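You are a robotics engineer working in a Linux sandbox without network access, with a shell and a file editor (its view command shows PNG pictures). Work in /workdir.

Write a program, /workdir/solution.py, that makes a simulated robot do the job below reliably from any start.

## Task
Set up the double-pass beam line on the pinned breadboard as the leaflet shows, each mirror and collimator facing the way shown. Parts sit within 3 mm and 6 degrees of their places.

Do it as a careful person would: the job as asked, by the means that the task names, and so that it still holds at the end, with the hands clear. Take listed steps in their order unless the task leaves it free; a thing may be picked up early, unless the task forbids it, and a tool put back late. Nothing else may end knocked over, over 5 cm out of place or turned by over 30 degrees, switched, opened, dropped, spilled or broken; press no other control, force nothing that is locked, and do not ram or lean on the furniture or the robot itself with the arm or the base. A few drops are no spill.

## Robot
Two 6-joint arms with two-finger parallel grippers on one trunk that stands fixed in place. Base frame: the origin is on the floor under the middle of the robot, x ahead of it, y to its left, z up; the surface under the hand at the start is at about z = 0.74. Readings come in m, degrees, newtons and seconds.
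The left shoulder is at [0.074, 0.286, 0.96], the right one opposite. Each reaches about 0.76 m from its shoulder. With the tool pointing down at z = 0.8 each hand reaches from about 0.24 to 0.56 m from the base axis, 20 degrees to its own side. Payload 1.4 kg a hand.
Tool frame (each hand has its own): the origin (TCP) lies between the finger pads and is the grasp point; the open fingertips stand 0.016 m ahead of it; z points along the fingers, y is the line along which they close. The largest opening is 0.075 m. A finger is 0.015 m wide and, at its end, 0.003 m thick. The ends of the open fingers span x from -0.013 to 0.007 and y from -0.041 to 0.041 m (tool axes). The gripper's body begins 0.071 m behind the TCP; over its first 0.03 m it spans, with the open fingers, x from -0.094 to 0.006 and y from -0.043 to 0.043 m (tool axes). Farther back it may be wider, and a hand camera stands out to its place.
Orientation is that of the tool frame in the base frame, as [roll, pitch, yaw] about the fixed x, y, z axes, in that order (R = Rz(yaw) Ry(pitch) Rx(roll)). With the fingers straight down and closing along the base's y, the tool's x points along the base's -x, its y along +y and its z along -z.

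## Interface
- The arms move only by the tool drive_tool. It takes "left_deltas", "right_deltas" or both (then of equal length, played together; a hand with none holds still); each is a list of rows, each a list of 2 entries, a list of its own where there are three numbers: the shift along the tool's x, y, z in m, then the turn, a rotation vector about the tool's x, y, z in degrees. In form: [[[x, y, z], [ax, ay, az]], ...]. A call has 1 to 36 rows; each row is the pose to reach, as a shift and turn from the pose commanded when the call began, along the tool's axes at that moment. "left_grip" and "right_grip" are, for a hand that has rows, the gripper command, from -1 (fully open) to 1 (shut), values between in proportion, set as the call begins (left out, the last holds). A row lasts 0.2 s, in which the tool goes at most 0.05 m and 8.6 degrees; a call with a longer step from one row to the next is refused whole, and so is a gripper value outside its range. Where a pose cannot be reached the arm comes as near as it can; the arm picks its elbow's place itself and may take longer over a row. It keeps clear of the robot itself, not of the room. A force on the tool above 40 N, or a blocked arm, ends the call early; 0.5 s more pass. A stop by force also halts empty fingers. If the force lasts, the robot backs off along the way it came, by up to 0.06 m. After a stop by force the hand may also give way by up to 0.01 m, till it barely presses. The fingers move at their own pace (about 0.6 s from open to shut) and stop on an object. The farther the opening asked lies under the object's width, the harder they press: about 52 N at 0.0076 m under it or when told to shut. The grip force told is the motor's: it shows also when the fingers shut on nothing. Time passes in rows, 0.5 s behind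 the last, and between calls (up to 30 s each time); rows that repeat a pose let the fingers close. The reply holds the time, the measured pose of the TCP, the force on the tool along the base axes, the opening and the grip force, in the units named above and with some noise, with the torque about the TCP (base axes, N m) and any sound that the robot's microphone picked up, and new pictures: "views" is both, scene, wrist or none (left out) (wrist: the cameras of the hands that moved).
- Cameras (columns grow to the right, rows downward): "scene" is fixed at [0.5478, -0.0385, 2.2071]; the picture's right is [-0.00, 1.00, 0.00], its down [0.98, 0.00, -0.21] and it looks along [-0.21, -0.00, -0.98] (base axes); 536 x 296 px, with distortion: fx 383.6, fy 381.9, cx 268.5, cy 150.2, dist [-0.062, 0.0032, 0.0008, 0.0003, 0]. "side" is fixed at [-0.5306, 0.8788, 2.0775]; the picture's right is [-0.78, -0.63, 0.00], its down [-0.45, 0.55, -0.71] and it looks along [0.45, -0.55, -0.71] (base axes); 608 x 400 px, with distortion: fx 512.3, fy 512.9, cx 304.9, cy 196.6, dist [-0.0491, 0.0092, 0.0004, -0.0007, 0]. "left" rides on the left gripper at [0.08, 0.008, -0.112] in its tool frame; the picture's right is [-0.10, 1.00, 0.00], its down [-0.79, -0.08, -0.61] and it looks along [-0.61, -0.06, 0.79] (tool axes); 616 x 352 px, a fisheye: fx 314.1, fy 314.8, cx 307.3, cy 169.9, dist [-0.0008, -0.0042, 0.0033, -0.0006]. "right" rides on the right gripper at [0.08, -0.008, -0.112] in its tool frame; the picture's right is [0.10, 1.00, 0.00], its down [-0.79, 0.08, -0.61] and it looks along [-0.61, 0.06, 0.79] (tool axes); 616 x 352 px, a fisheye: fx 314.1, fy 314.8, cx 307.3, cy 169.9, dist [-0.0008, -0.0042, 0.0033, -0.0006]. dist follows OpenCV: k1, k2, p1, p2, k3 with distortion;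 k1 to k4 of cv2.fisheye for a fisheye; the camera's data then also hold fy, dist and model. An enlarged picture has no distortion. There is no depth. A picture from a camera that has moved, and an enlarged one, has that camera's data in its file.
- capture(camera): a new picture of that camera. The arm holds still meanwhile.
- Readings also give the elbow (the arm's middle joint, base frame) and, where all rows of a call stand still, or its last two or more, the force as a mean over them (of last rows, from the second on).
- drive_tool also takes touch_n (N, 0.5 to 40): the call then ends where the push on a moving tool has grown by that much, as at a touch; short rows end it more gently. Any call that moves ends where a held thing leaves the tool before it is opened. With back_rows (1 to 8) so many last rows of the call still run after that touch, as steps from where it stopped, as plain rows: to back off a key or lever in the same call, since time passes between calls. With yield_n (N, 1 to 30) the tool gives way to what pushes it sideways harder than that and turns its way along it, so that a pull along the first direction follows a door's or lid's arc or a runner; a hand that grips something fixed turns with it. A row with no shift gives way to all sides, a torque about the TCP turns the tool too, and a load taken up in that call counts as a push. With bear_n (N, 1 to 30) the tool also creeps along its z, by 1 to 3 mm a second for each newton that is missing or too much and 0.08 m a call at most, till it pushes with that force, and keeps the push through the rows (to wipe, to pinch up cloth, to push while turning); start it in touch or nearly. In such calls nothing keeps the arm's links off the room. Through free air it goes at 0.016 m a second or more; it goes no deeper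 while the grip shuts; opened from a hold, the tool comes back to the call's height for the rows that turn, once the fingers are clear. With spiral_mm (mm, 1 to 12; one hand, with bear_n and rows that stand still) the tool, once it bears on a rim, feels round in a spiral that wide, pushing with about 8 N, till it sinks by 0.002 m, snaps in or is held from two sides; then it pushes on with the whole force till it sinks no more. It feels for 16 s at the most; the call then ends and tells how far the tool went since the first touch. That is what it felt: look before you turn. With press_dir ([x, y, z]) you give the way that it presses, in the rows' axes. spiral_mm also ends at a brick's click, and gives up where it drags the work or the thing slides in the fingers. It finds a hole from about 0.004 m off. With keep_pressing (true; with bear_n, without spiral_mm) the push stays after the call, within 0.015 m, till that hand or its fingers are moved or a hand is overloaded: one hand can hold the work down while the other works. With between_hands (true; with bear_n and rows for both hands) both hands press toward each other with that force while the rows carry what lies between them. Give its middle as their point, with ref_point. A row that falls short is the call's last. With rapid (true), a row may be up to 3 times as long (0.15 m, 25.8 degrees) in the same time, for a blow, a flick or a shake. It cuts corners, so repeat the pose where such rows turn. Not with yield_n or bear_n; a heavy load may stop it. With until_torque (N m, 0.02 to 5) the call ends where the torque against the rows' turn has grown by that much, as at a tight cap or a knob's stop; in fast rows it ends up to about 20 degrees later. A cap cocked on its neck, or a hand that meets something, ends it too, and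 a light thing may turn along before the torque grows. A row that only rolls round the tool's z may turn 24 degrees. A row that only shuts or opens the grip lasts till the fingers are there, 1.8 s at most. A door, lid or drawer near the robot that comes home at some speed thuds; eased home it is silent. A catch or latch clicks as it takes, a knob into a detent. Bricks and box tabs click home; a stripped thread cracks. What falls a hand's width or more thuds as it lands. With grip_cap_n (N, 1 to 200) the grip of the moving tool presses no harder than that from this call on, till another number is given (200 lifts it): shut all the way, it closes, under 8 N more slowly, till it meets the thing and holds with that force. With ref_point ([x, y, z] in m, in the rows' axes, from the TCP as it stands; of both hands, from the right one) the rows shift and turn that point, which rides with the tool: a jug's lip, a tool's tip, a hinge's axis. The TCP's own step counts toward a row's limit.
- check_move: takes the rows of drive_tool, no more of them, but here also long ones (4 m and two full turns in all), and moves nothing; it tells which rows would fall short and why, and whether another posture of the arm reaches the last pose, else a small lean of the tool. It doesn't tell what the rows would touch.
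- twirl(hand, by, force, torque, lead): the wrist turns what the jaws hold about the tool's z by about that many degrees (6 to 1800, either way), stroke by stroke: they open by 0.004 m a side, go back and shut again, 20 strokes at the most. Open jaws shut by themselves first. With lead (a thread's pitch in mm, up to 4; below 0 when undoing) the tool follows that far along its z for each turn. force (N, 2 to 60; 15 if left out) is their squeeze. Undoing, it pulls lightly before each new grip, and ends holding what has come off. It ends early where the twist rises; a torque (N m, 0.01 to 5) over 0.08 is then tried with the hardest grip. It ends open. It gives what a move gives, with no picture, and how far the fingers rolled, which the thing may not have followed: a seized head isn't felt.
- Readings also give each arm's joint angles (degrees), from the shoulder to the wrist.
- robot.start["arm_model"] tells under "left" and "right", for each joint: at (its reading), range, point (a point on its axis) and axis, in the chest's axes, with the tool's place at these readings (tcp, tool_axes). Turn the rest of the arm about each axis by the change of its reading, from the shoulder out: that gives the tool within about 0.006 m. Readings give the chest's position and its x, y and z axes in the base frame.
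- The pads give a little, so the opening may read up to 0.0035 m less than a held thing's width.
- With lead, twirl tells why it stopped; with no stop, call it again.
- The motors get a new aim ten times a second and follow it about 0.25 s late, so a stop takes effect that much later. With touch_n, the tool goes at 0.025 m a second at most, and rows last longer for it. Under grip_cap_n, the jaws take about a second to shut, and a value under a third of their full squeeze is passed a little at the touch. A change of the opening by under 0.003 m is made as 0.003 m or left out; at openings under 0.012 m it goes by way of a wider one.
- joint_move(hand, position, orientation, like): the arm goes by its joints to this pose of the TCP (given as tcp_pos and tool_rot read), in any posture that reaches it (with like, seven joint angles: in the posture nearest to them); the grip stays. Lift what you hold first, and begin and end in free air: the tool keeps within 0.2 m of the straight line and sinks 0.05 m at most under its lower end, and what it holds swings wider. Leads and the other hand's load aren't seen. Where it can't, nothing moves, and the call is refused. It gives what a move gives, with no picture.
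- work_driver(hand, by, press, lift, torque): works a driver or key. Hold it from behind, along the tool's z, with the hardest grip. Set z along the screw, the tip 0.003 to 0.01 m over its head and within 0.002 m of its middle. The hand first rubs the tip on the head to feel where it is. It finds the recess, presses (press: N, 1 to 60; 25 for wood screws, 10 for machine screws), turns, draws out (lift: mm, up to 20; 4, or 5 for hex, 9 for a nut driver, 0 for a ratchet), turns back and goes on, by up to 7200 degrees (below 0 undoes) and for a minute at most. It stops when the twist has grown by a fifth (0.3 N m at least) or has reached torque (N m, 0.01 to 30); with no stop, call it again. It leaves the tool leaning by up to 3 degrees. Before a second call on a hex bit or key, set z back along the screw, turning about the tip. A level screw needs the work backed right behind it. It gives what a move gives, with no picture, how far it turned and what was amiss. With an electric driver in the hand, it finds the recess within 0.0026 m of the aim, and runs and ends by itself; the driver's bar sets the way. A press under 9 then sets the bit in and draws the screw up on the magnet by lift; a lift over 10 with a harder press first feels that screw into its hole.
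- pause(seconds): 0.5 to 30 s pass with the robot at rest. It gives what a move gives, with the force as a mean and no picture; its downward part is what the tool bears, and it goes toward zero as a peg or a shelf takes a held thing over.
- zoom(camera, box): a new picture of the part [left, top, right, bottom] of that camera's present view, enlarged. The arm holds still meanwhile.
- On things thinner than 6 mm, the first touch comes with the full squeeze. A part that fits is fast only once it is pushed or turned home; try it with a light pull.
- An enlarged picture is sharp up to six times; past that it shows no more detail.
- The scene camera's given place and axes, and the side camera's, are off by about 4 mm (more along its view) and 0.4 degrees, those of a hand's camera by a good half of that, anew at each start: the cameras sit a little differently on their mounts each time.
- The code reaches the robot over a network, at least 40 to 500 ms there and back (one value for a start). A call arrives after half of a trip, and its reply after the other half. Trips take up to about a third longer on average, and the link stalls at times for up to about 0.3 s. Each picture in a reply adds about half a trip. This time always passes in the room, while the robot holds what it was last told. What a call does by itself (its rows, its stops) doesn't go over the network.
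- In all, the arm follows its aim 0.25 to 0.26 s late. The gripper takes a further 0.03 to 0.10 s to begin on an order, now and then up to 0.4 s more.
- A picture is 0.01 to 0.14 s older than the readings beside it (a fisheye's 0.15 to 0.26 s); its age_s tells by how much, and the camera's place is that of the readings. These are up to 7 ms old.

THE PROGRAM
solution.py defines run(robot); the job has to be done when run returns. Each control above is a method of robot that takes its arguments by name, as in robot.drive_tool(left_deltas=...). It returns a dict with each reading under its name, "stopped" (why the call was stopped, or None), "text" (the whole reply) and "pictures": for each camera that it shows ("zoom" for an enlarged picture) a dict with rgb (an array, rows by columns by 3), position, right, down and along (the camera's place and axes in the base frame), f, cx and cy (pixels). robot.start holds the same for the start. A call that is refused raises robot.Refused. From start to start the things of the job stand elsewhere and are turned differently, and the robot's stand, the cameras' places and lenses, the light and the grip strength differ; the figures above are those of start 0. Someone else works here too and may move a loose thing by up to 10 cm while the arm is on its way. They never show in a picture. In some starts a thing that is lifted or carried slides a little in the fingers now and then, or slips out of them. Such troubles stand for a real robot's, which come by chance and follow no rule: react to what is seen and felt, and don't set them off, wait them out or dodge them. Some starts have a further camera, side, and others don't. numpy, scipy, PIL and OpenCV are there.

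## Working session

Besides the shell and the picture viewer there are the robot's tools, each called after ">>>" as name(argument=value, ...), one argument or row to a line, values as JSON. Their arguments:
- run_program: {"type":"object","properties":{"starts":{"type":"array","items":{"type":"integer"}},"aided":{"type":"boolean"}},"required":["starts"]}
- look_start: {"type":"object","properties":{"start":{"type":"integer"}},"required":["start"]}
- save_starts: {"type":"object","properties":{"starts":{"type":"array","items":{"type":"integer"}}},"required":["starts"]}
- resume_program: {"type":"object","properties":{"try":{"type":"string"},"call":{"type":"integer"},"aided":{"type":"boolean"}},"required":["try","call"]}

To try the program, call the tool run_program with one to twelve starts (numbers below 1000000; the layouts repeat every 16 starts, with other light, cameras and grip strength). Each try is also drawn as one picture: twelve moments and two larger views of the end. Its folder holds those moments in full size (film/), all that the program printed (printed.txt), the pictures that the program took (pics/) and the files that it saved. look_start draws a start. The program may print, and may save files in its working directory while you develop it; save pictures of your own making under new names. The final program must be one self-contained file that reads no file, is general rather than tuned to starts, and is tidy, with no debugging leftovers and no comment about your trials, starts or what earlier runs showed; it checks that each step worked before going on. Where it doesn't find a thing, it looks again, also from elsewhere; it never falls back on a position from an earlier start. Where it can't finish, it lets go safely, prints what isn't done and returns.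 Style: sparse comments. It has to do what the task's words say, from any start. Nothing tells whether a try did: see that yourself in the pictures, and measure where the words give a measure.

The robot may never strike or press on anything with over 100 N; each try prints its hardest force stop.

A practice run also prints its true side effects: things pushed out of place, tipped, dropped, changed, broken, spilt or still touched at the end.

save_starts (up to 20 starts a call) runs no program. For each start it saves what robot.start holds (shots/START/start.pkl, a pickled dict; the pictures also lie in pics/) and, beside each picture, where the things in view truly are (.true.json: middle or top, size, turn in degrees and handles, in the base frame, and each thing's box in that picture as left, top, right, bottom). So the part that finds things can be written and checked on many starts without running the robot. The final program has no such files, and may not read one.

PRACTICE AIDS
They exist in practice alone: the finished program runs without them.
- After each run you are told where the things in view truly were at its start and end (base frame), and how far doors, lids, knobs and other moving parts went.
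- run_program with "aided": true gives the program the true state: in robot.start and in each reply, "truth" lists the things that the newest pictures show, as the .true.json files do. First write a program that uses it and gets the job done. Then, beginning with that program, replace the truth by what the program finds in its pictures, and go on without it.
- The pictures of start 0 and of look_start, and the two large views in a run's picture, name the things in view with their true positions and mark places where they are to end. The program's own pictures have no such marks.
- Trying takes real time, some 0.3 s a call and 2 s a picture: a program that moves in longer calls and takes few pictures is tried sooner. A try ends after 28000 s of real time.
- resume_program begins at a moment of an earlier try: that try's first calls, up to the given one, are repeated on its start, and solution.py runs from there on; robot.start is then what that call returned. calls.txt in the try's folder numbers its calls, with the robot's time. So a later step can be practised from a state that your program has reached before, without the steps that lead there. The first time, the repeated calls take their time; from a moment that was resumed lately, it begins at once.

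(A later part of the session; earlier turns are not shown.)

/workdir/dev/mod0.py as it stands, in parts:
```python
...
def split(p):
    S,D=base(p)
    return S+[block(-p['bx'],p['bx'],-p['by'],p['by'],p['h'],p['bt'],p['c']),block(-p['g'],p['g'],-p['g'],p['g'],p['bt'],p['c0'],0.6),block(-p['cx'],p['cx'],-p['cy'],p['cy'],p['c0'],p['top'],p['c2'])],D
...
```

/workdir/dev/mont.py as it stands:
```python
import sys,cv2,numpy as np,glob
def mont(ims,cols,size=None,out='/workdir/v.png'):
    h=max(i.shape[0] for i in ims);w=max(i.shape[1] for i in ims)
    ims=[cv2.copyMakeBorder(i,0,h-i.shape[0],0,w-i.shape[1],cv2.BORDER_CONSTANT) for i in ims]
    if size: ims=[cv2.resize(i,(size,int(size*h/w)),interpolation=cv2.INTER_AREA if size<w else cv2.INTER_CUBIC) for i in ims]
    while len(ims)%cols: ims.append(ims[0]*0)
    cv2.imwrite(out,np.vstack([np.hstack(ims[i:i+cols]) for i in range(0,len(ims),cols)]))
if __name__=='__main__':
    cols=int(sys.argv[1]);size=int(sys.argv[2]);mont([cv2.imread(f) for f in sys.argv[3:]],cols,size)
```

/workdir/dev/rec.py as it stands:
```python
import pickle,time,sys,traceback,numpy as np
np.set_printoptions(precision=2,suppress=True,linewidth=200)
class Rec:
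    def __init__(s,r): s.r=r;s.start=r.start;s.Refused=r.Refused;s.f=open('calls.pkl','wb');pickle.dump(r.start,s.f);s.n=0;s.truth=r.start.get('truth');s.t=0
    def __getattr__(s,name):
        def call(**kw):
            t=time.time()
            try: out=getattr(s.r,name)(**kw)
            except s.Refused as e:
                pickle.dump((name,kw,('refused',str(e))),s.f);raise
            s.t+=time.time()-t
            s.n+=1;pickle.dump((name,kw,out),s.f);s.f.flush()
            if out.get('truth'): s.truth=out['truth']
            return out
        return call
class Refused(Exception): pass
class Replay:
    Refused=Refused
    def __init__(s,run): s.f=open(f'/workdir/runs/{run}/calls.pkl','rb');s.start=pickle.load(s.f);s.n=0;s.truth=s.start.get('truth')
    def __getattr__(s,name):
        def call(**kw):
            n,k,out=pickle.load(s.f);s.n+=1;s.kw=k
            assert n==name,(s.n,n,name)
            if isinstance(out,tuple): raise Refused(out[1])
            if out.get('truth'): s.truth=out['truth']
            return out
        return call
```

>>> run_program(
  starts=[96,97,98,99,100,101,102,103,104,105,106,107],
  aided=true,
)

```text
start 96: the program ran to its end; ended at 3409 s after 1456 calls; force stops 0; side effects: none; picture: runs/027_start96/film.png
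truly, at the start (base frame, m): input collimator middle [0.378, 0.308, 0.763], turned 151.0 degrees; isolator middle [0.306, 0.056, 0.762], turned -73.0 degrees; splitter block middle [0.293, 0.169, 0.762], turned 0.0 degrees; modulator middle [0.245, -0.396, 0.766], turned -67.0 degrees; iris mount middle [0.57, 0.077, 0.767], turned -5.0 degrees; end mirror middle [0.472, 0.277, 0.763], turned -162.0 degrees; folding mirror middle [0.329, -0.214, 0.763], turned 61.0 degrees; shutter block middle [0.235, -0.036, 0.763], turned -138.0 degrees; output collimator middle [0.319, -0.357, 0.763], turned 174.0 degrees; slotted holder middle [0.385, 0.176, 0.757], turned -15.0 degrees; slotted holder middle [0.467, 0.196, 0.757], turned -153.0 degrees; slotted holder middle [0.246, 0.275, 0.757], turned -73.0 degrees; slotted holder middle [0.277, -0.095, 0.757], turned 80.0 degrees; half-wave plate middle [0.489, -0.374, 0.77], turned -90.0 degrees; framed lens middle [0.489, -0.326, 0.77], turned -90.0 degrees; quarter-wave plate middle [0.417, -0.326, 0.77], turned -90.0 degrees
truly, at the end (base frame, m): input collimator middle [0.501, 0.112, 0.775], turned -90.0 degrees; isolator middle [0.501, 0.066, 0.774], turned -90.0 degrees; splitter block middle [0.501, -0.018, 0.774], turned -90.0 degrees; modulator middle [0.501, -0.06, 0.778], turned -90.0 degrees; iris mount middle [0.533, 0.084, 0.762], turned 0.0 degrees; end mirror middle [0.527, 0.284, 0.751], turned -6.0 degrees; folding mirror middle [0.415, -0.014, 0.775], turned -90.0 degrees; shutter block middle [0.415, -0.144, 0.775], turned -90.0 degrees; output collimator middle [0.415, -0.232, 0.775], turned 90.0 degrees; slotted holder middle [0.501, 0.024, 0.769], turned -90.0 degrees; slotted holder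 middle [0.415, -0.081, 0.769], turned -90.0 degrees; slotted holder middle [0.501, -0.144, 0.769], turned -90.0 degrees; slotted holder middle [0.501, -0.102, 0.769], turned 90.0 degrees; half-wave plate middle [0.501, 0.024, 0.784], turned -90.0 degrees; framed lens middle [0.501, -0.102, 0.784], turned -90.0 degrees; quarter-wave plate middle [0.501, -0.144, 0.784], turned -89.0 degrees
dropped
dropped
dropped
the iris is not where it was seen
the iris is not where it was seen
the splitter is not where it was seen
the iris is not where it was seen
dropped
dropped
the iris is not where it was seen
dropped
the iris is not where it was seen
the iris is not where it was seen
the iris is not where it was seen
the iris is not where it was seen
not done: the iris at x 43, y -126 mm on the breadboard
not done: the end mirror at x 43, y -168 mm on the breadboard

start 97: the program ran to its end; ended at 2597 s after 1172 calls; force stops 0; side effects: none; picture: runs/027_start97/film.png
truly, at the start (base frame, m): input collimator middle [0.622, -0.057, 0.763], turned 20.0 degrees; isolator middle [0.279, -0.2, 0.762], turned -14.0 degrees; splitter block middle [0.373, 0.127, 0.762], turned 130.0 degrees; modulator middle [0.352, -0.053, 0.766], turned -179.0 degrees; iris mount middle [0.374, 0.223, 0.767], turned -165.0 degrees; end mirror middle [0.306, 0.242, 0.763], turned 8.0 degrees; folding mirror middle [0.356, -0.242, 0.763], turned 139.0 degrees; shutter block middle [0.439, 0.302, 0.763], turned -132.0 degrees; output collimator middle [0.273, -0.125, 0.763], turned -130.0 degrees; slotted holder middle [0.608, 0.256, 0.757], turned -152.0 degrees; slotted holder middle [0.372, 0.416, 0.757], turned 58.0 degrees; slotted holder middle [0.532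, 0.307, 0.757], turned 48.0 degrees; slotted holder middle [0.36, 0.046, 0.757], turned 27.0 degrees; half-wave plate middle [0.539, -0.274, 0.77], turned -90.0 degrees; framed lens middle [0.539, -0.226, 0.77], turned -90.0 degrees; quarter-wave plate middle [0.467, -0.226, 0.77], turned -90.0 degrees
truly, at the end (base frame, m): input collimator middle [0.551, 0.212, 0.775], turned -90.0 degrees; isolator middle [0.551, 0.166, 0.774], turned 90.0 degrees; splitter block middle [0.551, 0.082, 0.774], turned 90.0 degrees; modulator middle [0.551, 0.04, 0.778], turned -90.0 degrees; iris mount middle [0.551, -0.086, 0.779], turned -90.0 degrees; end mirror middle [0.551, -0.13, 0.775], turned -90.0 degrees; folding mirror middle [0.465, 0.086, 0.775], turned -89.0 degrees; shutter block middle [0.465, -0.044, 0.775], turned -90.0 degrees; output collimator middle [0.465, -0.132, 0.775], turned 90.0 degrees; slotted holder middle [0.551, -0.002, 0.769], turned -91.0 degrees; slotted holder middle [0.465, 0.019, 0.769], turned -90.0 degrees; slotted holder middle [0.551, -0.044, 0.769], turned 90.0 degrees; slotted holder middle [0.551, 0.124, 0.769], turned 90.0 degrees; half-wave plate middle [0.563, -0.254, 0.749], turned 60.0 degrees; framed lens middle [0.526, -0.253, 0.759], turned -39.0 degrees; quarter-wave plate middle [0.551, -0.044, 0.784], turned -90.0 degrees
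the holder is not where it was seen
dropped
dropped
dropped
dropped
the holder is not where it was seen
dropped
dropped
not done: the red frame at x 43, y 84 mm on the breadboard
not done: the blue frame at x 43, y -42 mm on the breadboard

start 98: the program ran to its end; ended at 2497 s after 1201 calls; force stops 0; side effects: none; picture: runs/027_start98/film.png
truly, at the start (base frame, m): input collimator middle [0.701, 0.263, 0.763], turned -1.0 degrees; isolator middle [0.389, -0.033, 0.762], turned -32.0 degrees; splitter block middle [0.335, 0.172, 0.762], turned -156.0 degrees; modulator middle [0.396, -0.355, 0.766], turned 106.0 degrees; iris mount middle [0.356, 0.036, 0.767], turned -77.0 degrees; end mirror middle [0.436, 0.296, 0.763], turned 135.0 degrees; folding mirror middle [0.32, -0.216, 0.763], turned -137.0 degrees; shutter block middle [0.36, -0.136, 0.763], turned -42.0 degrees; output collimator middle [0.419, -0.243, 0.763], turned -153.0 degrees; slotted holder middle [0.446, 0.065, 0.757], turned -56.0 degrees; slotted holder middle [0.419, 0.217, 0.757], turned 58.0 degrees; slotted holder middle [0.399, 0.143, 0.757], turned 11.0 degrees; slotted holder middle [0.534, 0.336, 0.757], turned -2.0 degrees; half-wave plate middle [0.589, -0.324, 0.77], turned -90.0 degrees; framed lens middle [0.589, -0.276, 0.77], turned -90.0 degrees; quarter-wave plate middle [0.517, -0.276, 0.77], turned -90.0 degrees
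truly, at the end (base frame, m): input collimator middle [0.601, 0.162, 0.775], turned -90.0 degrees; isolator middle [0.601, 0.116, 0.774], turned 90.0 degrees; splitter block middle [0.601, 0.032, 0.774], turned -91.0 degrees; modulator middle [0.601, -0.01, 0.778], turned 90.0 degrees; iris mount middle [0.601, -0.135, 0.779], turned -90.0 degrees; end mirror middle [0.601, -0.18, 0.775], turned -90.0 degrees; folding mirror middle [0.515, 0.036, 0.775], turned -90.0 degrees; shutter block middle [0.515, -0.094, 0.775], turned -90.0 degrees; output collimator middle [0.515, -0.182, 0.775], turned 90.0 degrees; slotted holder middle [0.601, -0.094, 0.769], turned -90.0 degrees; slotted holder middle [0.515, -0.031, 0.769], turned 90.0 degrees; slotted holder middle [0.601, 0.074, 0.769], turned 90.0 degrees; slotted holder middle [0.601, -0.052, 0.769], turned -90.0 degrees; half-wave plate middle [0.601, 0.074, 0.784], turned -90.0 degrees; framed lens middle [0.601, -0.052, 0.784], turned -90.0 degrees; quarter-wave plate middle [0.601, -0.094, 0.784], turned -90.0 degrees
dropped
the modulator is not where it was seen
the end mirror is not where it was seen
dropped
dropped
the right arm was stopped: stopped in row 8 (right hand): the held thing left the tool; the commanded pose is now the measured one
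dropped
dropped
dropped

start 99: the program ran to its end; ended at 2534 s after 1440 calls; force stops 0; side effects: none; picture: runs/027_start99/film.png
truly, at the start (base frame, m): input collimator middle [0.578, 0.104, 0.763], turned -88.0 degrees; isolator middle [0.296, -0.358, 0.762], turned 41.0 degrees; splitter block middle [0.236, -0.145, 0.762], turned 149.0 degrees; modulator middle [0.313, -0.178, 0.766], turned 106.0 degrees; iris mount middle [0.254, 0.004, 0.767], turned 126.0 degrees; end mirror middle [0.476, 0.129, 0.763], turned 75.0 degrees; folding mirror middle [0.257, -0.427, 0.763], turned 74.0 degrees; shutter block middle [0.311, 0.173, 0.763], turned 178.0 degrees; output collimator middle [0.291, -0.275, 0.763], turned -143.0 degrees; slotted holder middle [0.559, -0.217, 0.757], turned 175.0 degrees; slotted holder middle [0.478, 0.205, 0.757], turned -112.0 degrees; slotted holder middle [0.331, 0.076, 0.757], turned -101.0 degrees; slotted holder middle [0.371, 0.168, 0.757], turned -4.0 degrees; half-wave plate middle [0.489, -0.424, 0.77], turned -90.0 degrees; framed lens middle [0.489, -0.376, 0.77], turned -90.0 degrees; quarter-wave plate middle [0.417, -0.376, 0.77], turned -90.0 degrees
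truly, at the end (base frame, m): input collimator middle [0.501, 0.062, 0.775], turned -90.0 degrees; isolator middle [0.501, 0.016, 0.774], turned -90.0 degrees; splitter block middle [0.501, -0.068, 0.774], turned 90.0 degrees; modulator middle [0.501, -0.11, 0.778], turned 90.0 degrees; iris mount middle [0.501, -0.236, 0.779], turned 90.0 degrees; end mirror middle [0.501, -0.28, 0.775], turned -90.0 degrees; folding mirror middle [0.415, -0.064, 0.775], turned -90.0 degrees; shutter block middle [0.415, -0.194, 0.775], turned -90.0 degrees; output collimator middle [0.415, -0.282, 0.775], turned 90.0 degrees; slotted holder middle [0.501, -0.194, 0.769], turned -90.0 degrees; slotted holder middle [0.415, -0.131, 0.769], turned 90.0 degrees; slotted holder middle [0.501, -0.152, 0.769], turned -90.0 degrees; slotted holder middle [0.501, -0.026, 0.769], turned 90.0 degrees; half-wave plate middle [0.484, -0.426, 0.779], turned -90.0 degrees; framed lens middle [0.482, -0.376, 0.773], turned -90.0 degrees; quarter-wave plate middle [0.501, -0.194, 0.784], turned -89.0 degrees
dropped
dropped
the right arm was stopped: stopped in row 10 (right hand): the held thing left the tool; the commanded pose is now the measured one
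the input collimator is not where it was seen
dropped
the right arm was stopped: stopped in row 9 (right hand): the held thing left the tool; the commanded pose is now the measured one
dropped
dropped
the red frame is not where it was seen
the red frame is not where it was seen
the red frame is not where it was seen
dropped
the blue frame is not where it was seen
the red frame is not where it was seen
the blue frame is not where it was seen
the red frame is not where it was seen
not done: the red frame at x 43, y 84 mm on the breadboard
not done: the blue frame at x 43, y -42 mm on the breadboard

start 100: the program ran to its end; ended at 3163 s after 1467 calls; force stops 0; side effects: none; picture: runs/027_start100/film.png
truly, at the start (base frame, m): input collimator middle [0.36, 0.251, 0.763], turned -177.0 degrees; isolator middle [0.292, -0.12, 0.762], turned 152.0 degrees; splitter block middle [0.39, 0.172, 0.762], turned -126.0 degrees; modulator middle [0.623, -0.367, 0.766], turned 179.0 degrees; iris mount middle [0.363, -0.169, 0.767], turned 13.0 degrees; end mirror middle [0.32, 0.078, 0.763], turned -104.0 degrees; folding mirror middle [0.296, -0.262, 0.763], turned 49.0 degrees; shutter block middle [0.545, 0.271, 0.763], turned -19.0 degrees; output collimator middle [0.296, -0.374, 0.763], turned -63.0 degrees; slotted holder middle [0.477, 0.268, 0.757], turned -124.0 degrees; slotted holder middle [0.295, 0.282, 0.757], turned 98.0 degrees; slotted holder middle [0.693, 0.166, 0.757], turned 136.0 degrees; slotted holder middle [0.348, -0.021, 0.757], turned -128.0 degrees; half-wave plate middle [0.539, -0.374, 0.77], turned -90.0 degrees; framed lens middle [0.539, -0.326, 0.77], turned -90.0 degrees; quarter-wave plate middle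 [0.467, -0.326, 0.77], turned -90.0 degrees
truly, at the end (base frame, m): input collimator middle [0.551, 0.112, 0.775], turned -90.0 degrees; isolator middle [0.551, 0.066, 0.774], turned -90.0 degrees; splitter block middle [0.551, -0.018, 0.774], turned -90.0 degrees; modulator middle [0.551, -0.06, 0.778], turned -91.0 degrees; iris mount middle [0.551, -0.186, 0.779], turned -89.0 degrees; end mirror middle [0.551, -0.23, 0.775], turned -89.0 degrees; folding mirror middle [0.465, -0.014, 0.775], turned -90.0 degrees; shutter block middle [0.465, -0.144, 0.775], turned -90.0 degrees; output collimator middle [0.308, -0.256, 0.754], turned 154.0 degrees; slotted holder middle [0.551, 0.024, 0.769], turned -90.0 degrees; slotted holder middle [0.551, -0.102, 0.769], turned 90.0 degrees; slotted holder middle [0.551, -0.144, 0.769], turned 90.0 degrees; slotted holder middle [0.465, -0.081, 0.769], turned 90.0 degrees; half-wave plate middle [0.551, 0.024, 0.784], turned -89.0 degrees; framed lens middle [0.532, -0.326, 0.773], turned -91.0 degrees; quarter-wave plate middle [0.551, -0.144, 0.784], turned -90.0 degrees
dropped
dropped
the isolator is not where it was seen
dropped
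dropped
the output collimator is not where it was seen
dropped
dropped
not done: the output collimator at x -43, y -168 mm on the breadboard
not done: the blue frame at x 43, y -42 mm on the breadboard

start 101: the program ran to its end; ended at 3280 s after 1532 calls; force stops 0; side effects: none; picture: runs/027_start101/film.png
truly, at the start (base frame, m): input collimator middle [0.643, 0.183, 0.763], turned 134.0 degrees; isolator middle [0.377, -0.109, 0.762], turned 100.0 degrees; splitter block middle [0.327, 0.025, 0.762], turned -112.0 degrees; modulator middle [0.327, -0.26, 0.766], turned 127.0 degrees; iris mount middle [0.585, 0.245, 0.767], turned 93.0 degrees; end mirror middle [0.471, 0.204, 0.763], turned 105.0 degrees; folding mirror middle [0.434, -0.333, 0.763], turned -36.0 degrees; shutter block middle [0.396, 0.21, 0.763], turned -27.0 degrees; output collimator middle [0.406, -0.172, 0.763], turned 120.0 degrees; slotted holder middle [0.558, 0.183, 0.757], turned 89.0 degrees; slotted holder middle [0.751, 0.181, 0.757], turned 60.0 degrees; slotted holder middle [0.39, 0.298, 0.757], turned 88.0 degrees; slotted holder middle [0.412, -0.021, 0.757], turned -137.0 degrees; half-wave plate middle [0.589, -0.374, 0.77], turned -90.0 degrees; framed lens middle [0.589, -0.326, 0.77], turned -90.0 degrees; quarter-wave plate middle [0.517, -0.326, 0.77], turned -90.0 degrees
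truly, at the end (base frame, m): input collimator middle [0.601, 0.112, 0.775], turned -90.0 degrees; isolator middle [0.601, 0.066, 0.774], turned 90.0 degrees; splitter block middle [0.601, -0.018, 0.774], turned 91.0 degrees; modulator middle [0.601, -0.06, 0.778], turned 90.0 degrees; iris mount middle [0.601, -0.186, 0.779], turned -90.0 degrees; end mirror middle [0.601, -0.23, 0.775], turned -90.0 degrees; folding mirror middle [0.515, -0.014, 0.775], turned -90.0 degrees; shutter block middle [0.515, -0.144, 0.775], turned -90.0 degrees; output collimator middle [0.515, -0.232, 0.775], turned 90.0 degrees; slotted holder middle [0.601, 0.024, 0.769], turned 90.0 degrees; slotted holder middle [0.601, -0.102, 0.769], turned 90.0 degrees; slotted holder middle [0.515, -0.081, 0.769], turned 90.0 degrees; slotted holder middle [0.601, -0.144, 0.769], turned -90.0 degrees; half-wave plate middle [0.601, 0.024, 0.784], turned -90.0 degrees; framed lens middle [0.584, -0.328, 0.779], turned -90.0 degrees; quarter-wave plate middle [0.601, -0.144, 0.784], turned -90.0 degrees
dropped
the holder is not where it was seen
dropped
the holder has shifted too much in the fingers
dropped
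dropped
dropped
the blue frame is not where it was seen
dropped
not done: the blue frame at x 43, y -42 mm on the breadboard
not done: the green frame at x -43, y -21 mm on the breadboard

start 102: the program ran to its end; ended at 2252 s after 1155 calls; force stops 0; side effects: none; picture: runs/027_start102/film.png
truly, at the start (base frame, m): input collimator middle [0.468, -0.06, 0.763], turned -131.0 degrees; isolator middle [0.727, 0.093, 0.762], turned 106.0 degrees; splitter block middle [0.388, -0.1, 0.762], turned -108.0 degrees; modulator middle [0.396, -0.279, 0.766], turned -36.0 degrees; iris mount middle [0.406, 0.078, 0.767], turned 79.0 degrees; end mirror middle [0.496, 0.187, 0.763], turned -175.0 degrees; folding mirror middle [0.482, -0.375, 0.763], turned -132.0 degrees; shutter block middle [0.572, 0.195, 0.763], turned 110.0 degrees; output collimator middle [0.477, -0.148, 0.763], turned -129.0 degrees; slotted holder middle [0.473, 0.05, 0.757], turned -158.0 degrees; slotted holder middle [0.461, 0.274, 0.757], turned -116.0 degrees; slotted holder middle [0.666, 0.173, 0.757], turned -104.0 degrees; slotted holder middle [0.393, -0.186, 0.757], turned 93.0 degrees; half-wave plate middle [0.639, -0.374, 0.77], turned -90.0 degrees; framed lens middle [0.639, -0.326, 0.77], turned -90.0 degrees; quarter-wave plate middle [0.567, -0.326, 0.77], turned -90.0 degrees
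truly, at the end (base frame, m): input collimator middle [0.651, 0.112, 0.775], turned -90.0 degrees; isolator middle [0.651, 0.066, 0.774], turned 90.0 degrees; splitter block middle [0.651, -0.018, 0.774], turned 90.0 degrees; modulator middle [0.651, -0.06, 0.778], turned -90.0 degrees; iris mount middle [0.651, -0.186, 0.779], turned 90.0 degrees; end mirror middle [0.651, -0.23, 0.775], turned -90.0 degrees; folding mirror middle [0.565, -0.014, 0.775], turned -90.0 degrees; shutter block middle [0.565, -0.144, 0.775], turned 90.0 degrees; output collimator middle [0.565, -0.232, 0.775], turned 90.0 degrees; slotted holder middle [0.651, -0.102, 0.769], turned 90.0 degrees; slotted holder middle [0.651, 0.024, 0.769], turned -90.0 degrees; slotted holder middle [0.565, -0.081, 0.769], turned -90.0 degrees; slotted holder middle [0.651, -0.144, 0.769], turned 90.0 degrees; half-wave plate middle [0.651, 0.024, 0.784], turned -90.0 degrees; framed lens middle [0.651, -0.102, 0.784], turned -90.0 degrees; quarter-wave plate middle [0.651, -0.144, 0.784], turned -90.0 degrees
dropped
dropped
the modulator is not where it was seen
the splitter is not where it was seen
dropped
dropped
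dropped
dropped

start 103: the program ran to its end; ended at 2001 s after 1027 calls; force stops 0; side effects: none; picture: runs/027_start103/film.png
truly, at the start (base frame, m): input collimator middle [0.486, 0.159, 0.763], turned -172.0 degrees; isolator middle [0.266, -0.239, 0.762], turned -114.0 degrees; splitter block middle [0.401, 0.23, 0.762], turned 118.0 degrees; modulator middle [0.584, -0.324, 0.766], turned -148.0 degrees; iris mount middle [0.271, 0.034, 0.767], turned 38.0 degrees; end mirror middle [0.381, 0.144, 0.763], turned 63.0 degrees; folding mirror middle [0.246, -0.413, 0.763], turned -160.0 degrees; shutter block middle [0.229, 0.166, 0.763], turned -13.0 degrees; output collimator middle [0.316, -0.152, 0.763], turned -30.0 degrees; slotted holder middle [0.286, -0.037, 0.757], turned 82.0 degrees; slotted holder middle [0.325, 0.258, 0.757], turned 49.0 degrees; slotted holder middle [0.556, 0.224, 0.757], turned -137.0 degrees; slotted holder middle [0.289, -0.315, 0.757], turned 42.0 degrees; half-wave plate middle [0.489, -0.424, 0.77], turned -90.0 degrees; framed lens middle [0.489, -0.376, 0.77], turned -90.0 degrees; quarter-wave plate middle [0.417, -0.376, 0.77], turned -90.0 degrees
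truly, at the end (base frame, m): input collimator middle [0.501, 0.062, 0.775], turned -90.0 degrees; isolator middle [0.501, 0.016, 0.774], turned 91.0 degrees; splitter block middle [0.501, -0.068, 0.774], turned 90.0 degrees; modulator middle [0.501, -0.11, 0.778], turned -90.0 degrees; iris mount middle [0.501, -0.236, 0.779], turned -90.0 degrees; end mirror middle [0.501, -0.28, 0.775], turned -90.0 degrees; folding mirror middle [0.415, -0.064, 0.775], turned -90.0 degrees; shutter block middle [0.415, -0.194, 0.775], turned 89.0 degrees; output collimator middle [0.415, -0.282, 0.775], turned 90.0 degrees; slotted holder middle [0.501, -0.194, 0.769], turned 90.0 degrees; slotted holder middle [0.501, -0.026, 0.769], turned 90.0 degrees; slotted holder middle [0.415, -0.131, 0.769], turned 90.0 degrees; slotted holder middle [0.501, -0.152, 0.769], turned 90.0 degrees; half-wave plate middle [0.501, -0.026, 0.784], turned -90.0 degrees; framed lens middle [0.501, -0.152, 0.784], turned -90.0 degrees; quarter-wave plate middle [0.501, -0.194, 0.784], turned -90.0 degrees
dropped
dropped
dropped
dropped
dropped
dropped

start 104: the program ran to its end; ended at 2588 s after 1222 calls; force stops 0; side effects: none; picture: runs/027_start104/film.png
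truly, at the start (base frame, m): input collimator middle [0.518, 0.397, 0.763], turned 83.0 degrees; isolator middle [0.439, 0.04, 0.762], turned -175.0 degrees; splitter block middle [0.326, 0.149, 0.762], turned -39.0 degrees; modulator middle [0.431, 0.19, 0.766], turned 63.0 degrees; iris mount middle [0.36, -0.086, 0.767], turned 162.0 degrees; end mirror middle [0.376, 0.33, 0.763], turned 90.0 degrees; folding mirror middle [0.657, -0.193, 0.763], turned -145.0 degrees; shutter block middle [0.357, 0.059, 0.763], turned 71.0 degrees; output collimator middle [0.678, -0.096, 0.763], turned -23.0 degrees; slotted holder middle [0.618, 0.311, 0.757], turned -84.0 degrees; slotted holder middle [0.504, 0.318, 0.757], turned -168.0 degrees; slotted holder middle [0.648, 0.38, 0.757], turned 46.0 degrees; slotted holder middle [0.444, 0.269, 0.757], turned 89.0 degrees; half-wave plate middle [0.589, -0.274, 0.77], turned -90.0 degrees; framed lens middle [0.589, -0.226, 0.77], turned -90.0 degrees; quarter-wave plate middle [0.517, -0.226, 0.77], turned -90.0 degrees
truly, at the end (base frame, m): input collimator middle [0.601, 0.212, 0.775], turned -90.0 degrees; isolator middle [0.601, 0.166, 0.774], turned 90.0 degrees; splitter block middle [0.601, 0.082, 0.774], turned -90.0 degrees; modulator middle [0.601, 0.04, 0.778], turned 90.0 degrees; iris mount middle [0.601, -0.086, 0.779], turned 90.0 degrees; end mirror middle [0.601, -0.13, 0.775], turned -90.0 degrees; folding mirror middle [0.515, 0.086, 0.775], turned -90.0 degrees; shutter block middle [0.515, -0.044, 0.775], turned 90.0 degrees; output collimator middle [0.515, -0.132, 0.775], turned 90.0 degrees; slotted holder middle [0.601, 0.124, 0.769], turned -90.0 degrees; slotted holder middle [0.601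, -0.044, 0.769], turned 90.0 degrees; slotted holder middle [0.515, 0.019, 0.769], turned -90.0 degrees; slotted holder middle [0.601, -0.002, 0.769], turned 90.0 degrees; half-wave plate middle [0.601, 0.124, 0.784], turned -90.0 degrees; framed lens middle [0.601, -0.002, 0.784], turned -90.0 degrees; quarter-wave plate middle [0.601, -0.044, 0.784], turned -90.0 degrees
dropped
dropped
dropped
dropped
the isolator is not where it was seen
dropped
dropped
the yellow frame is not where it was seen

start 105: the program ran to its end; ended at 3327 s after 1540 calls; force stops 0; side effects: none; picture: runs/027_start105/film.png
truly, at the start (base frame, m): input collimator middle [0.765, 0.21, 0.763], turned 162.0 degrees; isolator middle [0.377, 0.077, 0.762], turned 84.0 degrees; splitter block middle [0.341, 0.196, 0.762], turned 39.0 degrees; modulator middle [0.681, -0.37, 0.766], turned 16.0 degrees; iris mount middle [0.38, -0.14, 0.767], turned -64.0 degrees; end mirror middle [0.499, 0.183, 0.763], turned 169.0 degrees; folding mirror middle [0.407, -0.373, 0.763], turned -156.0 degrees; shutter block middle [0.424, -0.08, 0.763], turned 69.0 degrees; output collimator middle [0.373, -0.296, 0.763], turned 62.0 degrees; slotted holder middle [0.456, 0.278, 0.757], turned 37.0 degrees; slotted holder middle [0.362, 0.282, 0.757], turned -123.0 degrees; slotted holder middle [0.586, 0.286, 0.757], turned -23.0 degrees; slotted holder middle [0.383, -0.225, 0.757], turned 140.0 degrees; half-wave plate middle [0.589, -0.374, 0.77], turned -90.0 degrees; framed lens middle [0.589, -0.326, 0.77], turned -90.0 degrees; quarter-wave plate middle [0.517, -0.326, 0.77], turned -90.0 degrees
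truly, at the end (base frame, m): input collimator middle [0.601, 0.112, 0.775], turned -90.0 degrees; isolator middle [0.601, 0.066, 0.774], turned 89.0 degrees; splitter block middle [0.601, -0.018, 0.774], turned 90.0 degrees; modulator middle [0.601, -0.06, 0.778], turned 90.0 degrees; iris mount middle [0.601, -0.186, 0.779], turned -90.0 degrees; end mirror middle [0.601, -0.23, 0.775], turned -89.0 degrees; folding mirror middle [0.515, -0.014, 0.775], turned -90.0 degrees; shutter block middle [0.515, -0.144, 0.775], turned 90.0 degrees; output collimator middle [0.515, -0.232, 0.775], turned 90.0 degrees; slotted holder middle [0.601, -0.102, 0.769], turned -90.0 degrees; slotted holder middle [0.515, -0.081, 0.769], turned -90.0 degrees; slotted holder middle [0.601, 0.024, 0.769], turned -90.0 degrees; slotted holder middle [0.601, -0.144, 0.769], turned 90.0 degrees; half-wave plate middle [0.582, -0.374, 0.773], turned -92.0 degrees; framed lens middle [0.601, -0.102, 0.784], turned -90.0 degrees; quarter-wave plate middle [0.601, -0.144, 0.784], turned -90.0 degrees
dropped
the fingers did not get round the input collimator
dropped
dropped
dropped
the holder is not where it was seen
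dropped
dropped
the red frame is not where it was seen
not done: the red frame at x 43, y 84 mm on the breadboard

start 106: the program ran to its end; ended at 2830 s after 1342 calls; force stops 0; side effects: none; picture: runs/027_start106/film.png
truly, at the start (base frame, m): input collimator middle [0.245, 0.052, 0.763], turned -92.0 degrees; isolator middle [0.215, -0.268, 0.762], turned 12.0 degrees; splitter block middle [0.293, 0.319, 0.762], turned 129.0 degrees; modulator middle [0.28, -0.033, 0.766], turned -164.0 degrees; iris mount middle [0.199, 0.184, 0.767], turned -101.0 degrees; end mirror middle [0.541, 0.28, 0.763], turned 121.0 degrees; folding mirror middle [0.529, -0.24, 0.763], turned 62.0 degrees; shutter block middle [0.216, 0.374, 0.763], turned 126.0 degrees; output collimator middle [0.263, -0.151, 0.763], turned -134.0 degrees; slotted holder middle [0.265, 0.248, 0.757], turned 70.0 degrees; slotted holder middle [0.376, 0.301, 0.757], turned -62.0 degrees; slotted holder middle [0.466, 0.367, 0.757], turned -134.0 degrees; slotted holder middle [0.536, -0.028, 0.757], turned -55.0 degrees; half-wave plate middle [0.439, -0.274, 0.77], turned -90.0 degrees; framed lens middle [0.439, -0.226, 0.77], turned -90.0 degrees; quarter-wave plate middle [0.367, -0.226, 0.77], turned -90.0 degrees
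truly, at the end (base frame, m): input collimator middle [0.451, 0.212, 0.775], turned -90.0 degrees; isolator middle [0.451, 0.166, 0.774], turned 90.0 degrees; splitter block middle [0.451, 0.082, 0.774], turned 90.0 degrees; modulator middle [0.451, 0.04, 0.778], turned -90.0 degrees; iris mount middle [0.451, -0.086, 0.779], turned -90.0 degrees; end mirror middle [0.451, -0.13, 0.775], turned -90.0 degrees; folding mirror middle [0.365, 0.086, 0.775], turned -90.0 degrees; shutter block middle [0.365, -0.044, 0.775], turned 89.0 degrees; output collimator middle [0.365, -0.132, 0.775], turned 90.0 degrees; slotted holder middle [0.365, 0.019, 0.769], turned 90.0 degrees; slotted holder middle [0.451, 0.124, 0.769], turned -90.0 degrees; slotted holder middle [0.451, -0.002, 0.769], turned -90.0 degrees; slotted holder middle [0.451, -0.044, 0.769], turned -90.0 degrees; half-wave plate middle [0.451, 0.124, 0.784], turned -90.0 degrees; framed lens middle [0.431, -0.226, 0.773], turned -90.0 degrees; quarter-wave plate middle [0.45, -0.045, 0.784], turned -90.0 degrees
dropped
dropped
dropped
dropped
dropped
the blue frame is not where it was seen
dropped
the blue frame is not where it was seen
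not done: the blue frame at x 43, y -42 mm on the breadboard

start 107: the program ran to its end; ended at 2266 s after 1145 calls; force stops 0; side effects: none; picture: runs/027_start107/film.png
truly, at the start (base frame, m): input collimator middle [0.502, 0.361, 0.763], turned -19.0 degrees; isolator middle [0.626, 0.193, 0.762], turned 40.0 degrees; splitter block middle [0.358, 0.287, 0.762], turned 154.0 degrees; modulator middle [0.336, -0.102, 0.766], turned 59.0 degrees; iris mount middle [0.308, 0.179, 0.767], turned 3.0 degrees; end mirror middle [0.414, 0.384, 0.763], turned 22.0 degrees; folding mirror middle [0.308, -0.027, 0.763], turned -59.0 degrees; shutter block middle [0.336, 0.364, 0.763], turned -124.0 degrees; output collimator middle [0.367, 0.081, 0.763], turned 75.0 degrees; slotted holder middle [0.338, 0.445, 0.757], turned 164.0 degrees; slotted holder middle [0.382, 0.147, 0.757], turned -62.0 degrees; slotted holder middle [0.536, 0.421, 0.757], turned -89.0 degrees; slotted holder middle [0.368, 0.212, 0.757], turned 94.0 degrees; half-wave plate middle [0.539, -0.224, 0.77], turned -90.0 degrees; framed lens middle [0.539, -0.176, 0.77], turned -90.0 degrees; quarter-wave plate middle [0.467, -0.176, 0.77], turned -90.0 degrees
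truly, at the end (base frame, m): input collimator middle [0.551, 0.262, 0.775], turned -91.0 degrees; isolator middle [0.551, 0.216, 0.774], turned 91.0 degrees; splitter block middle [0.551, 0.132, 0.774], turned 90.0 degrees; modulator middle [0.551, 0.09, 0.778], turned 90.0 degrees; iris mount middle [0.622, -0.244, 0.748], turned -106.0 degrees; end mirror middle [0.551, -0.08, 0.775], turned -89.0 degrees; folding mirror middle [0.465, 0.136, 0.775], turned -90.0 degrees; shutter block middle [0.465, 0.006, 0.775], turned -90.0 degrees; output collimator middle [0.465, -0.082, 0.775], turned 90.0 degrees; slotted holder middle [0.465, 0.069, 0.769], turned 90.0 degrees; slotted holder middle [0.551, 0.006, 0.769], turned -90.0 degrees; slotted holder middle [0.551, 0.174, 0.769], turned -90.0 degrees; slotted holder middle [0.551, 0.048, 0.769], turned 90.0 degrees; half-wave plate middle [0.551, 0.174, 0.784], turned -90.0 degrees; framed lens middle [0.551, 0.048, 0.784], turned -90.0 degrees; quarter-wave plate middle [0.551, 0.006, 0.784], turned -90.0 degrees
dropped
dropped
the right arm was stopped: stopped in row 17 (right hand): the held thing left the tool; the commanded pose is now the measured one
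the splitter is not where it was seen
dropped
dropped
dropped
dropped
not done: the iris at x 43, y -126 mm on the breadboard
```

```bash
cd /workdir; cd dev; export OMP_NUM_THREADS=1 OPENBLAS_NUM_THREADS=1; cd ..; for s in 97 99 100 101 105 106; do echo "=== $s"; awk '/DROPPED.*frame/{f=1} f' runs/027_start$s/log.txt | grep -E "DROPPED|identify|survey|VERIFY|CARRY|!!" | cut -c1-200 | head -22; done
```

```text
=== 97
[907 1635s]  DROPPED red frame from 74 at [  31. -315.]
[907 1635s] !! perform: dropped
[941 1669s]  identify [  71. -289.] ['red frame'] ('red frame', array([  78., -300.,   -5.]), 1, 0.91)
[943 1672s]  VERIFY red frame True
[943 1672s] survey missing [] [('blue f', 31, -266, -90, 0.86), ('yellow', -41, -266, -90, 0.76), ('green ', -41, -313, -90, 0.72), ('red fr', 77, -300, -6, 0.91)]
== CARRY ('green fr>16 r c0.4 tilt15/15 w6 room92/34', 'rest', 0, 0, [-41.0, -313.0])
== CARRY ('yellow f>15 r c0.5 tilt25/25 w6 room83/39', 'rest', 0, 0, [-41.0, -265.0])
== CARRY ('blue fra>14 r c0.7 tilt30/30 w6 room93/34', 'rest', 0, 0, [31.0, -265.0])
[1006 1813s]  DROPPED blue frame from 51 at [  31. -266.]
[1006 1813s] !! perform: dropped
[1043 1851s]  identify [  31. -266.] ['blue frame'] ('blue frame', array([  31., -275.,    9.]), 2, 0.85)
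[1045 1854s]  VERIFY blue frame True
[1045 1854s] survey missing [] [('red fr', 77, -300, -6, 0.91), ('blue f', 33, -275, -39, 0.9)]
== CARRY None
[1068 1925s]  VERIFY red frame True
[1070 1928s]  VERIFY blue frame True
[1077 1937s] survey missing [] [('red fr', 77, -301, -64, 0.91), ('blue f', 32, -274, -39, 0.9)]
== CARRY ('blue fra>None r c6.8 tilt10/10 w6 room57/25 skew15', 'rest', 2, 2, [17.0, -293.0])
== CARRY None
[1107 2030s]  VERIFY red frame True
[1109 2033s]  VERIFY blue frame True
[1116 2041s] survey missing [] [('red fr', 77, -301, -69, 0.91), ('blue f', 32, -275, -39, 0.9)]
=== 99
[929 1535s]  DROPPED red frame from 34 at [  30. -314.]
[929 1535s] !! perform: dropped
[940 1545s] survey missing [] [('yellow', -41, -266, -90, 0.7), ('green ', -41, -314, -90, 0.67), ('blue f', 30, -266, -89, 0.63), ('red fr', 21, -321, -93, 0.7)]
== CARRY ('red fram>13 r c0.4 tilt16/15 w6 room89/40', 'rest', 0, 0, [20.0, -320.0])
[943 1550s] !! perform: the red frame is not where it was seen
[985 1581s]  identify [  20. -320.] ['red frame'] ('red frame', array([  13., -317.,    7.]), 3, 0.77)
[989 1588s] !! verify: the red frame is not where it was seen
[992 1593s]  identify [  20. -320.] ['red frame'] None
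[994 1597s]  identify [  20. -320.] ['red frame'] None
[997 1605s]  identify [ 99. 383.] ['red frame'] None
[1000 1613s]  identify [  60. -311.] ['red frame'] None
[1002 1616s]  identify [  66. -255.] ['red frame'] None
[1004 1620s]  identify [  20. -320.] ['red frame'] ('red frame', array([  27., -318.,   -6.]), 0, 0.65)
[1006 1623s] !! verify: the red frame is not where it was seen
[1009 1628s]  identify [  60. -311.] ['red frame'] None
[1011 1630s]  identify [  66. -255.] ['red frame'] None
[1013 1633s]  identify [ -62. -335.] ['red frame'] None
[1015 1635s]  identify [ -71. -293.] ['red frame'] None
[1017 1638s]  identify [ -62. -243.] ['red frame'] None
[1019 1640s]  identify [   7. -237.] ['red frame'] None
[1022 1647s]  identify [ 96. 383.] ['red frame'] None
[1024 1650s]  identify [ 31. 377.] ['red frame'] None
=== 100
[897 1694s]  DROPPED blue frame from 61 at [  31. -266.]
[897 1694s] !! perform: dropped
[933 1726s]  identify [  31. -266.] ['blue frame'] None
[935 1730s]  identify [  31. -266.] ['blue frame'] None
[937 1735s]  identify [  31. -266.] ['blue frame'] None
[939 1738s]  identify [ -45. -234.] ['blue frame'] None
[941 1741s]  identify [  56. -240.] ['blue frame'] None
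[944 1750s]  identify [-36. 159.] ['blue frame'] None
[947 1759s]  identify [  31. -266.] ['blue frame'] None
[949 1762s]  identify [ -45. -234.] ['blue frame'] None
[951 1764s]  identify [  56. -240.] ['blue frame'] None
[953 1767s]  identify [  -3. -281.] ['blue frame'] None
[955 1770s]  identify [  65. -317.] ['blue frame'] None
[957 1773s]  identify [-182. -168.] ['blue frame'] None
[961 1783s]  identify [151. 102.] ['blue frame'] None
[963 1787s]  identify [ 21. 385.] ['blue frame'] None
[965 1790s]  identify [-39. 153.] ['blue frame'] None
[967 1794s]  identify [ 95. 385.] ['blue frame'] None
[969 1798s]  identify [-39. 108.] ['blue frame'] None
[969 1798s] survey missing ['blue frame'] [('yellow', -41, -265, -90, 0.76), ('green ', -41, -313, -90, 0.79), ('output', -221, -185, -19, 0.83)]
== CARRY ('yellow f>15 r c0.4 tilt15/15 w6 room93/46', 'rest', 0, 0, [-41.0, -265.0])
[981 1816s]  DROPPED yellow frame from 47 at [ -41. -266.]
=== 101
[909 1571s]  DROPPED blue frame from 31 at [  30. -267.]
[909 1571s] !! perform: dropped
[954 1603s]  identify [  30. -267.] ['blue frame'] None
[956 1607s]  identify [  30. -267.] ['blue frame'] None
[958 1611s]  identify [  30. -267.] ['blue frame'] None
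[960 1614s]  identify [ -69. -239.] ['blue frame'] None
[963 1622s]  identify [-39. 154.] ['blue frame'] None
[965 1625s]  identify [ 14. 380.] ['blue frame'] None
[968 1633s]  identify [  30. -267.] ['blue frame'] ('blue frame', array([  26., -272.,   -6.]), 0, 0.47)
[970 1636s] !! verify: the blue frame is not where it was seen
[974 1645s]  identify [ 86. 380.] ['blue frame'] None
[977 1654s]  identify [  98. -170.] ['blue frame'] None
[979 1656s]  identify [  14. -233.] ['blue frame'] None
[982 1664s]  identify [  8. 383.] ['blue frame'] None
[985 1671s]  identify [ -69. -239.] ['blue frame'] None
[987 1674s]  identify [  50. -236.] ['blue frame'] None
[989 1677s]  identify [110. -99.] ['blue frame'] None
[991 1680s]  identify [ -81. -310.] ['blue frame'] None
[993 1684s]  identify [  83. -242.] ['blue frame'] None
[997 1693s]  identify [133.  50.] ['blue frame'] None
[999 1696s]  identify [-39. 154.] ['blue frame'] None
[1003 1705s]  identify [115. -66.] ['blue frame'] None
=== 105
[867 1465s]  DROPPED red frame from 56 at [  31. -314.]
[867 1465s] !! perform: dropped
[919 1507s]  identify [-42. 162.] ['red frame'] None
[922 1517s]  identify [  31. -314.] ['red frame'] None
[925 1527s]  identify [-42. 162.] ['red frame'] None
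[928 1535s]  identify [  31. -314.] ['red frame'] None
[931 1544s]  identify [-42. 162.] ['red frame'] None
[934 1552s]  identify [  31. -314.] ['red frame'] None
[938 1561s]  identify [-33. 123.] ['red frame'] None
[942 1572s]  identify [ 184. -124.] ['red frame'] None
[944 1575s]  identify [ -60. -234.] ['red frame'] None
[946 1579s]  identify [181. -23.] ['red frame'] None
[948 1583s]  identify [  47. -234.] ['red frame'] None
[951 1592s]  identify [ 15. 385.] ['red frame'] None
[954 1600s]  identify [  31. -314.] ['red frame'] None
[957 1608s]  identify [-33. 123.] ['red frame'] None
[960 1616s]  identify [ -60. -234.] ['red frame'] None
[963 1624s]  identify [ 15. 385.] ['red frame'] None
[965 1628s]  identify [-39. 156.] ['red frame'] None
[968 1636s]  identify [  15. -231.] ['red frame'] None
[970 1639s]  identify [181. -14.] ['red frame'] None
[972 1643s]  identify [  53. -237.] ['red frame'] None
=== 106
[873 1660s]  DROPPED blue frame from 26 at [  31. -266.]
[873 1660s] !! perform: dropped
[908 1687s]  identify [  31. -266.] ['blue frame'] None
[910 1690s]  identify [  31. -266.] ['blue frame'] None
[912 1694s]  identify [  31. -266.] ['blue frame'] None
[915 1702s]  identify [-35. 152.] ['blue frame'] None
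[918 1709s]  identify [ -62. -237.] ['blue frame'] None
[921 1716s]  identify [ 18. 384.] ['blue frame'] None
[923 1719s]  identify [ 69. 381.] ['blue frame'] None
[926 1726s]  identify [  31. -266.] ['blue frame'] ('blue frame', array([  22., -269.,   -6.]), 0, 0.58)
[928 1729s] !! verify: the blue frame is not where it was seen
[931 1732s]  identify [ -62. -237.] ['blue frame'] None
[934 1739s]  identify [ 18. 384.] ['blue frame'] None
[936 1741s]  identify [ 87. 384.] ['blue frame'] None
[939 1748s]  identify [ -74. -324.] ['blue frame'] None
[941 1751s]  identify [   0. -231.] ['blue frame'] None
[943 1753s]  identify [  57. -243.] ['blue frame'] None
[946 1761s]  identify [179. 146.] ['blue frame'] None
[948 1764s]  identify [182. 197.] ['blue frame'] None
[950 1767s]  identify [-38. 155.] ['blue frame'] None
[952 1770s]  identify [179.  69.] ['blue frame'] None
[952 1770s] survey missing ['blue frame'] [('yellow', -41, -265, -90, 0.74)]
```

```bash
cd /workdir/dev; cat > pic.py <<'E'
"""pic.py run:call ... : the raw pictures of these calls"""
from rec import *
import cv2
from mont import mont
def pictures(run,ns):
    f=open(f'/workdir/runs/{run}/calls.pkl','rb');pickle.load(f);n=0;out={}
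    while n<max(ns):
        name,k,o=pickle.load(f)
        if isinstance(o,tuple): continue
        n+=1
        if n in ns: out[n]=o
    return out
if __name__=='__main__':
    ims=[]
    for a in sys.argv[1:]:
        run,n=a.split(':');o=pictures(run,[int(n)])[int(n)];im=np.ascontiguousarray((255*(o['pictures']['zoom']['rgb'][::-1,::-1,::-1]/255.)**.8).astype(np.uint8));cv2.putText(im,a[4:],(5,24),0,.8,(0,255,255),2);ims.append(im)
    mont(ims,3,460)
E
python3 pic.py 027_start97:943 027_start97:1045 027_start99:985 027_start100:933 027_start100:937 027_start101:954 027_start105:922 027_start106:908 027_start106:912
```

```text
(no output)
```

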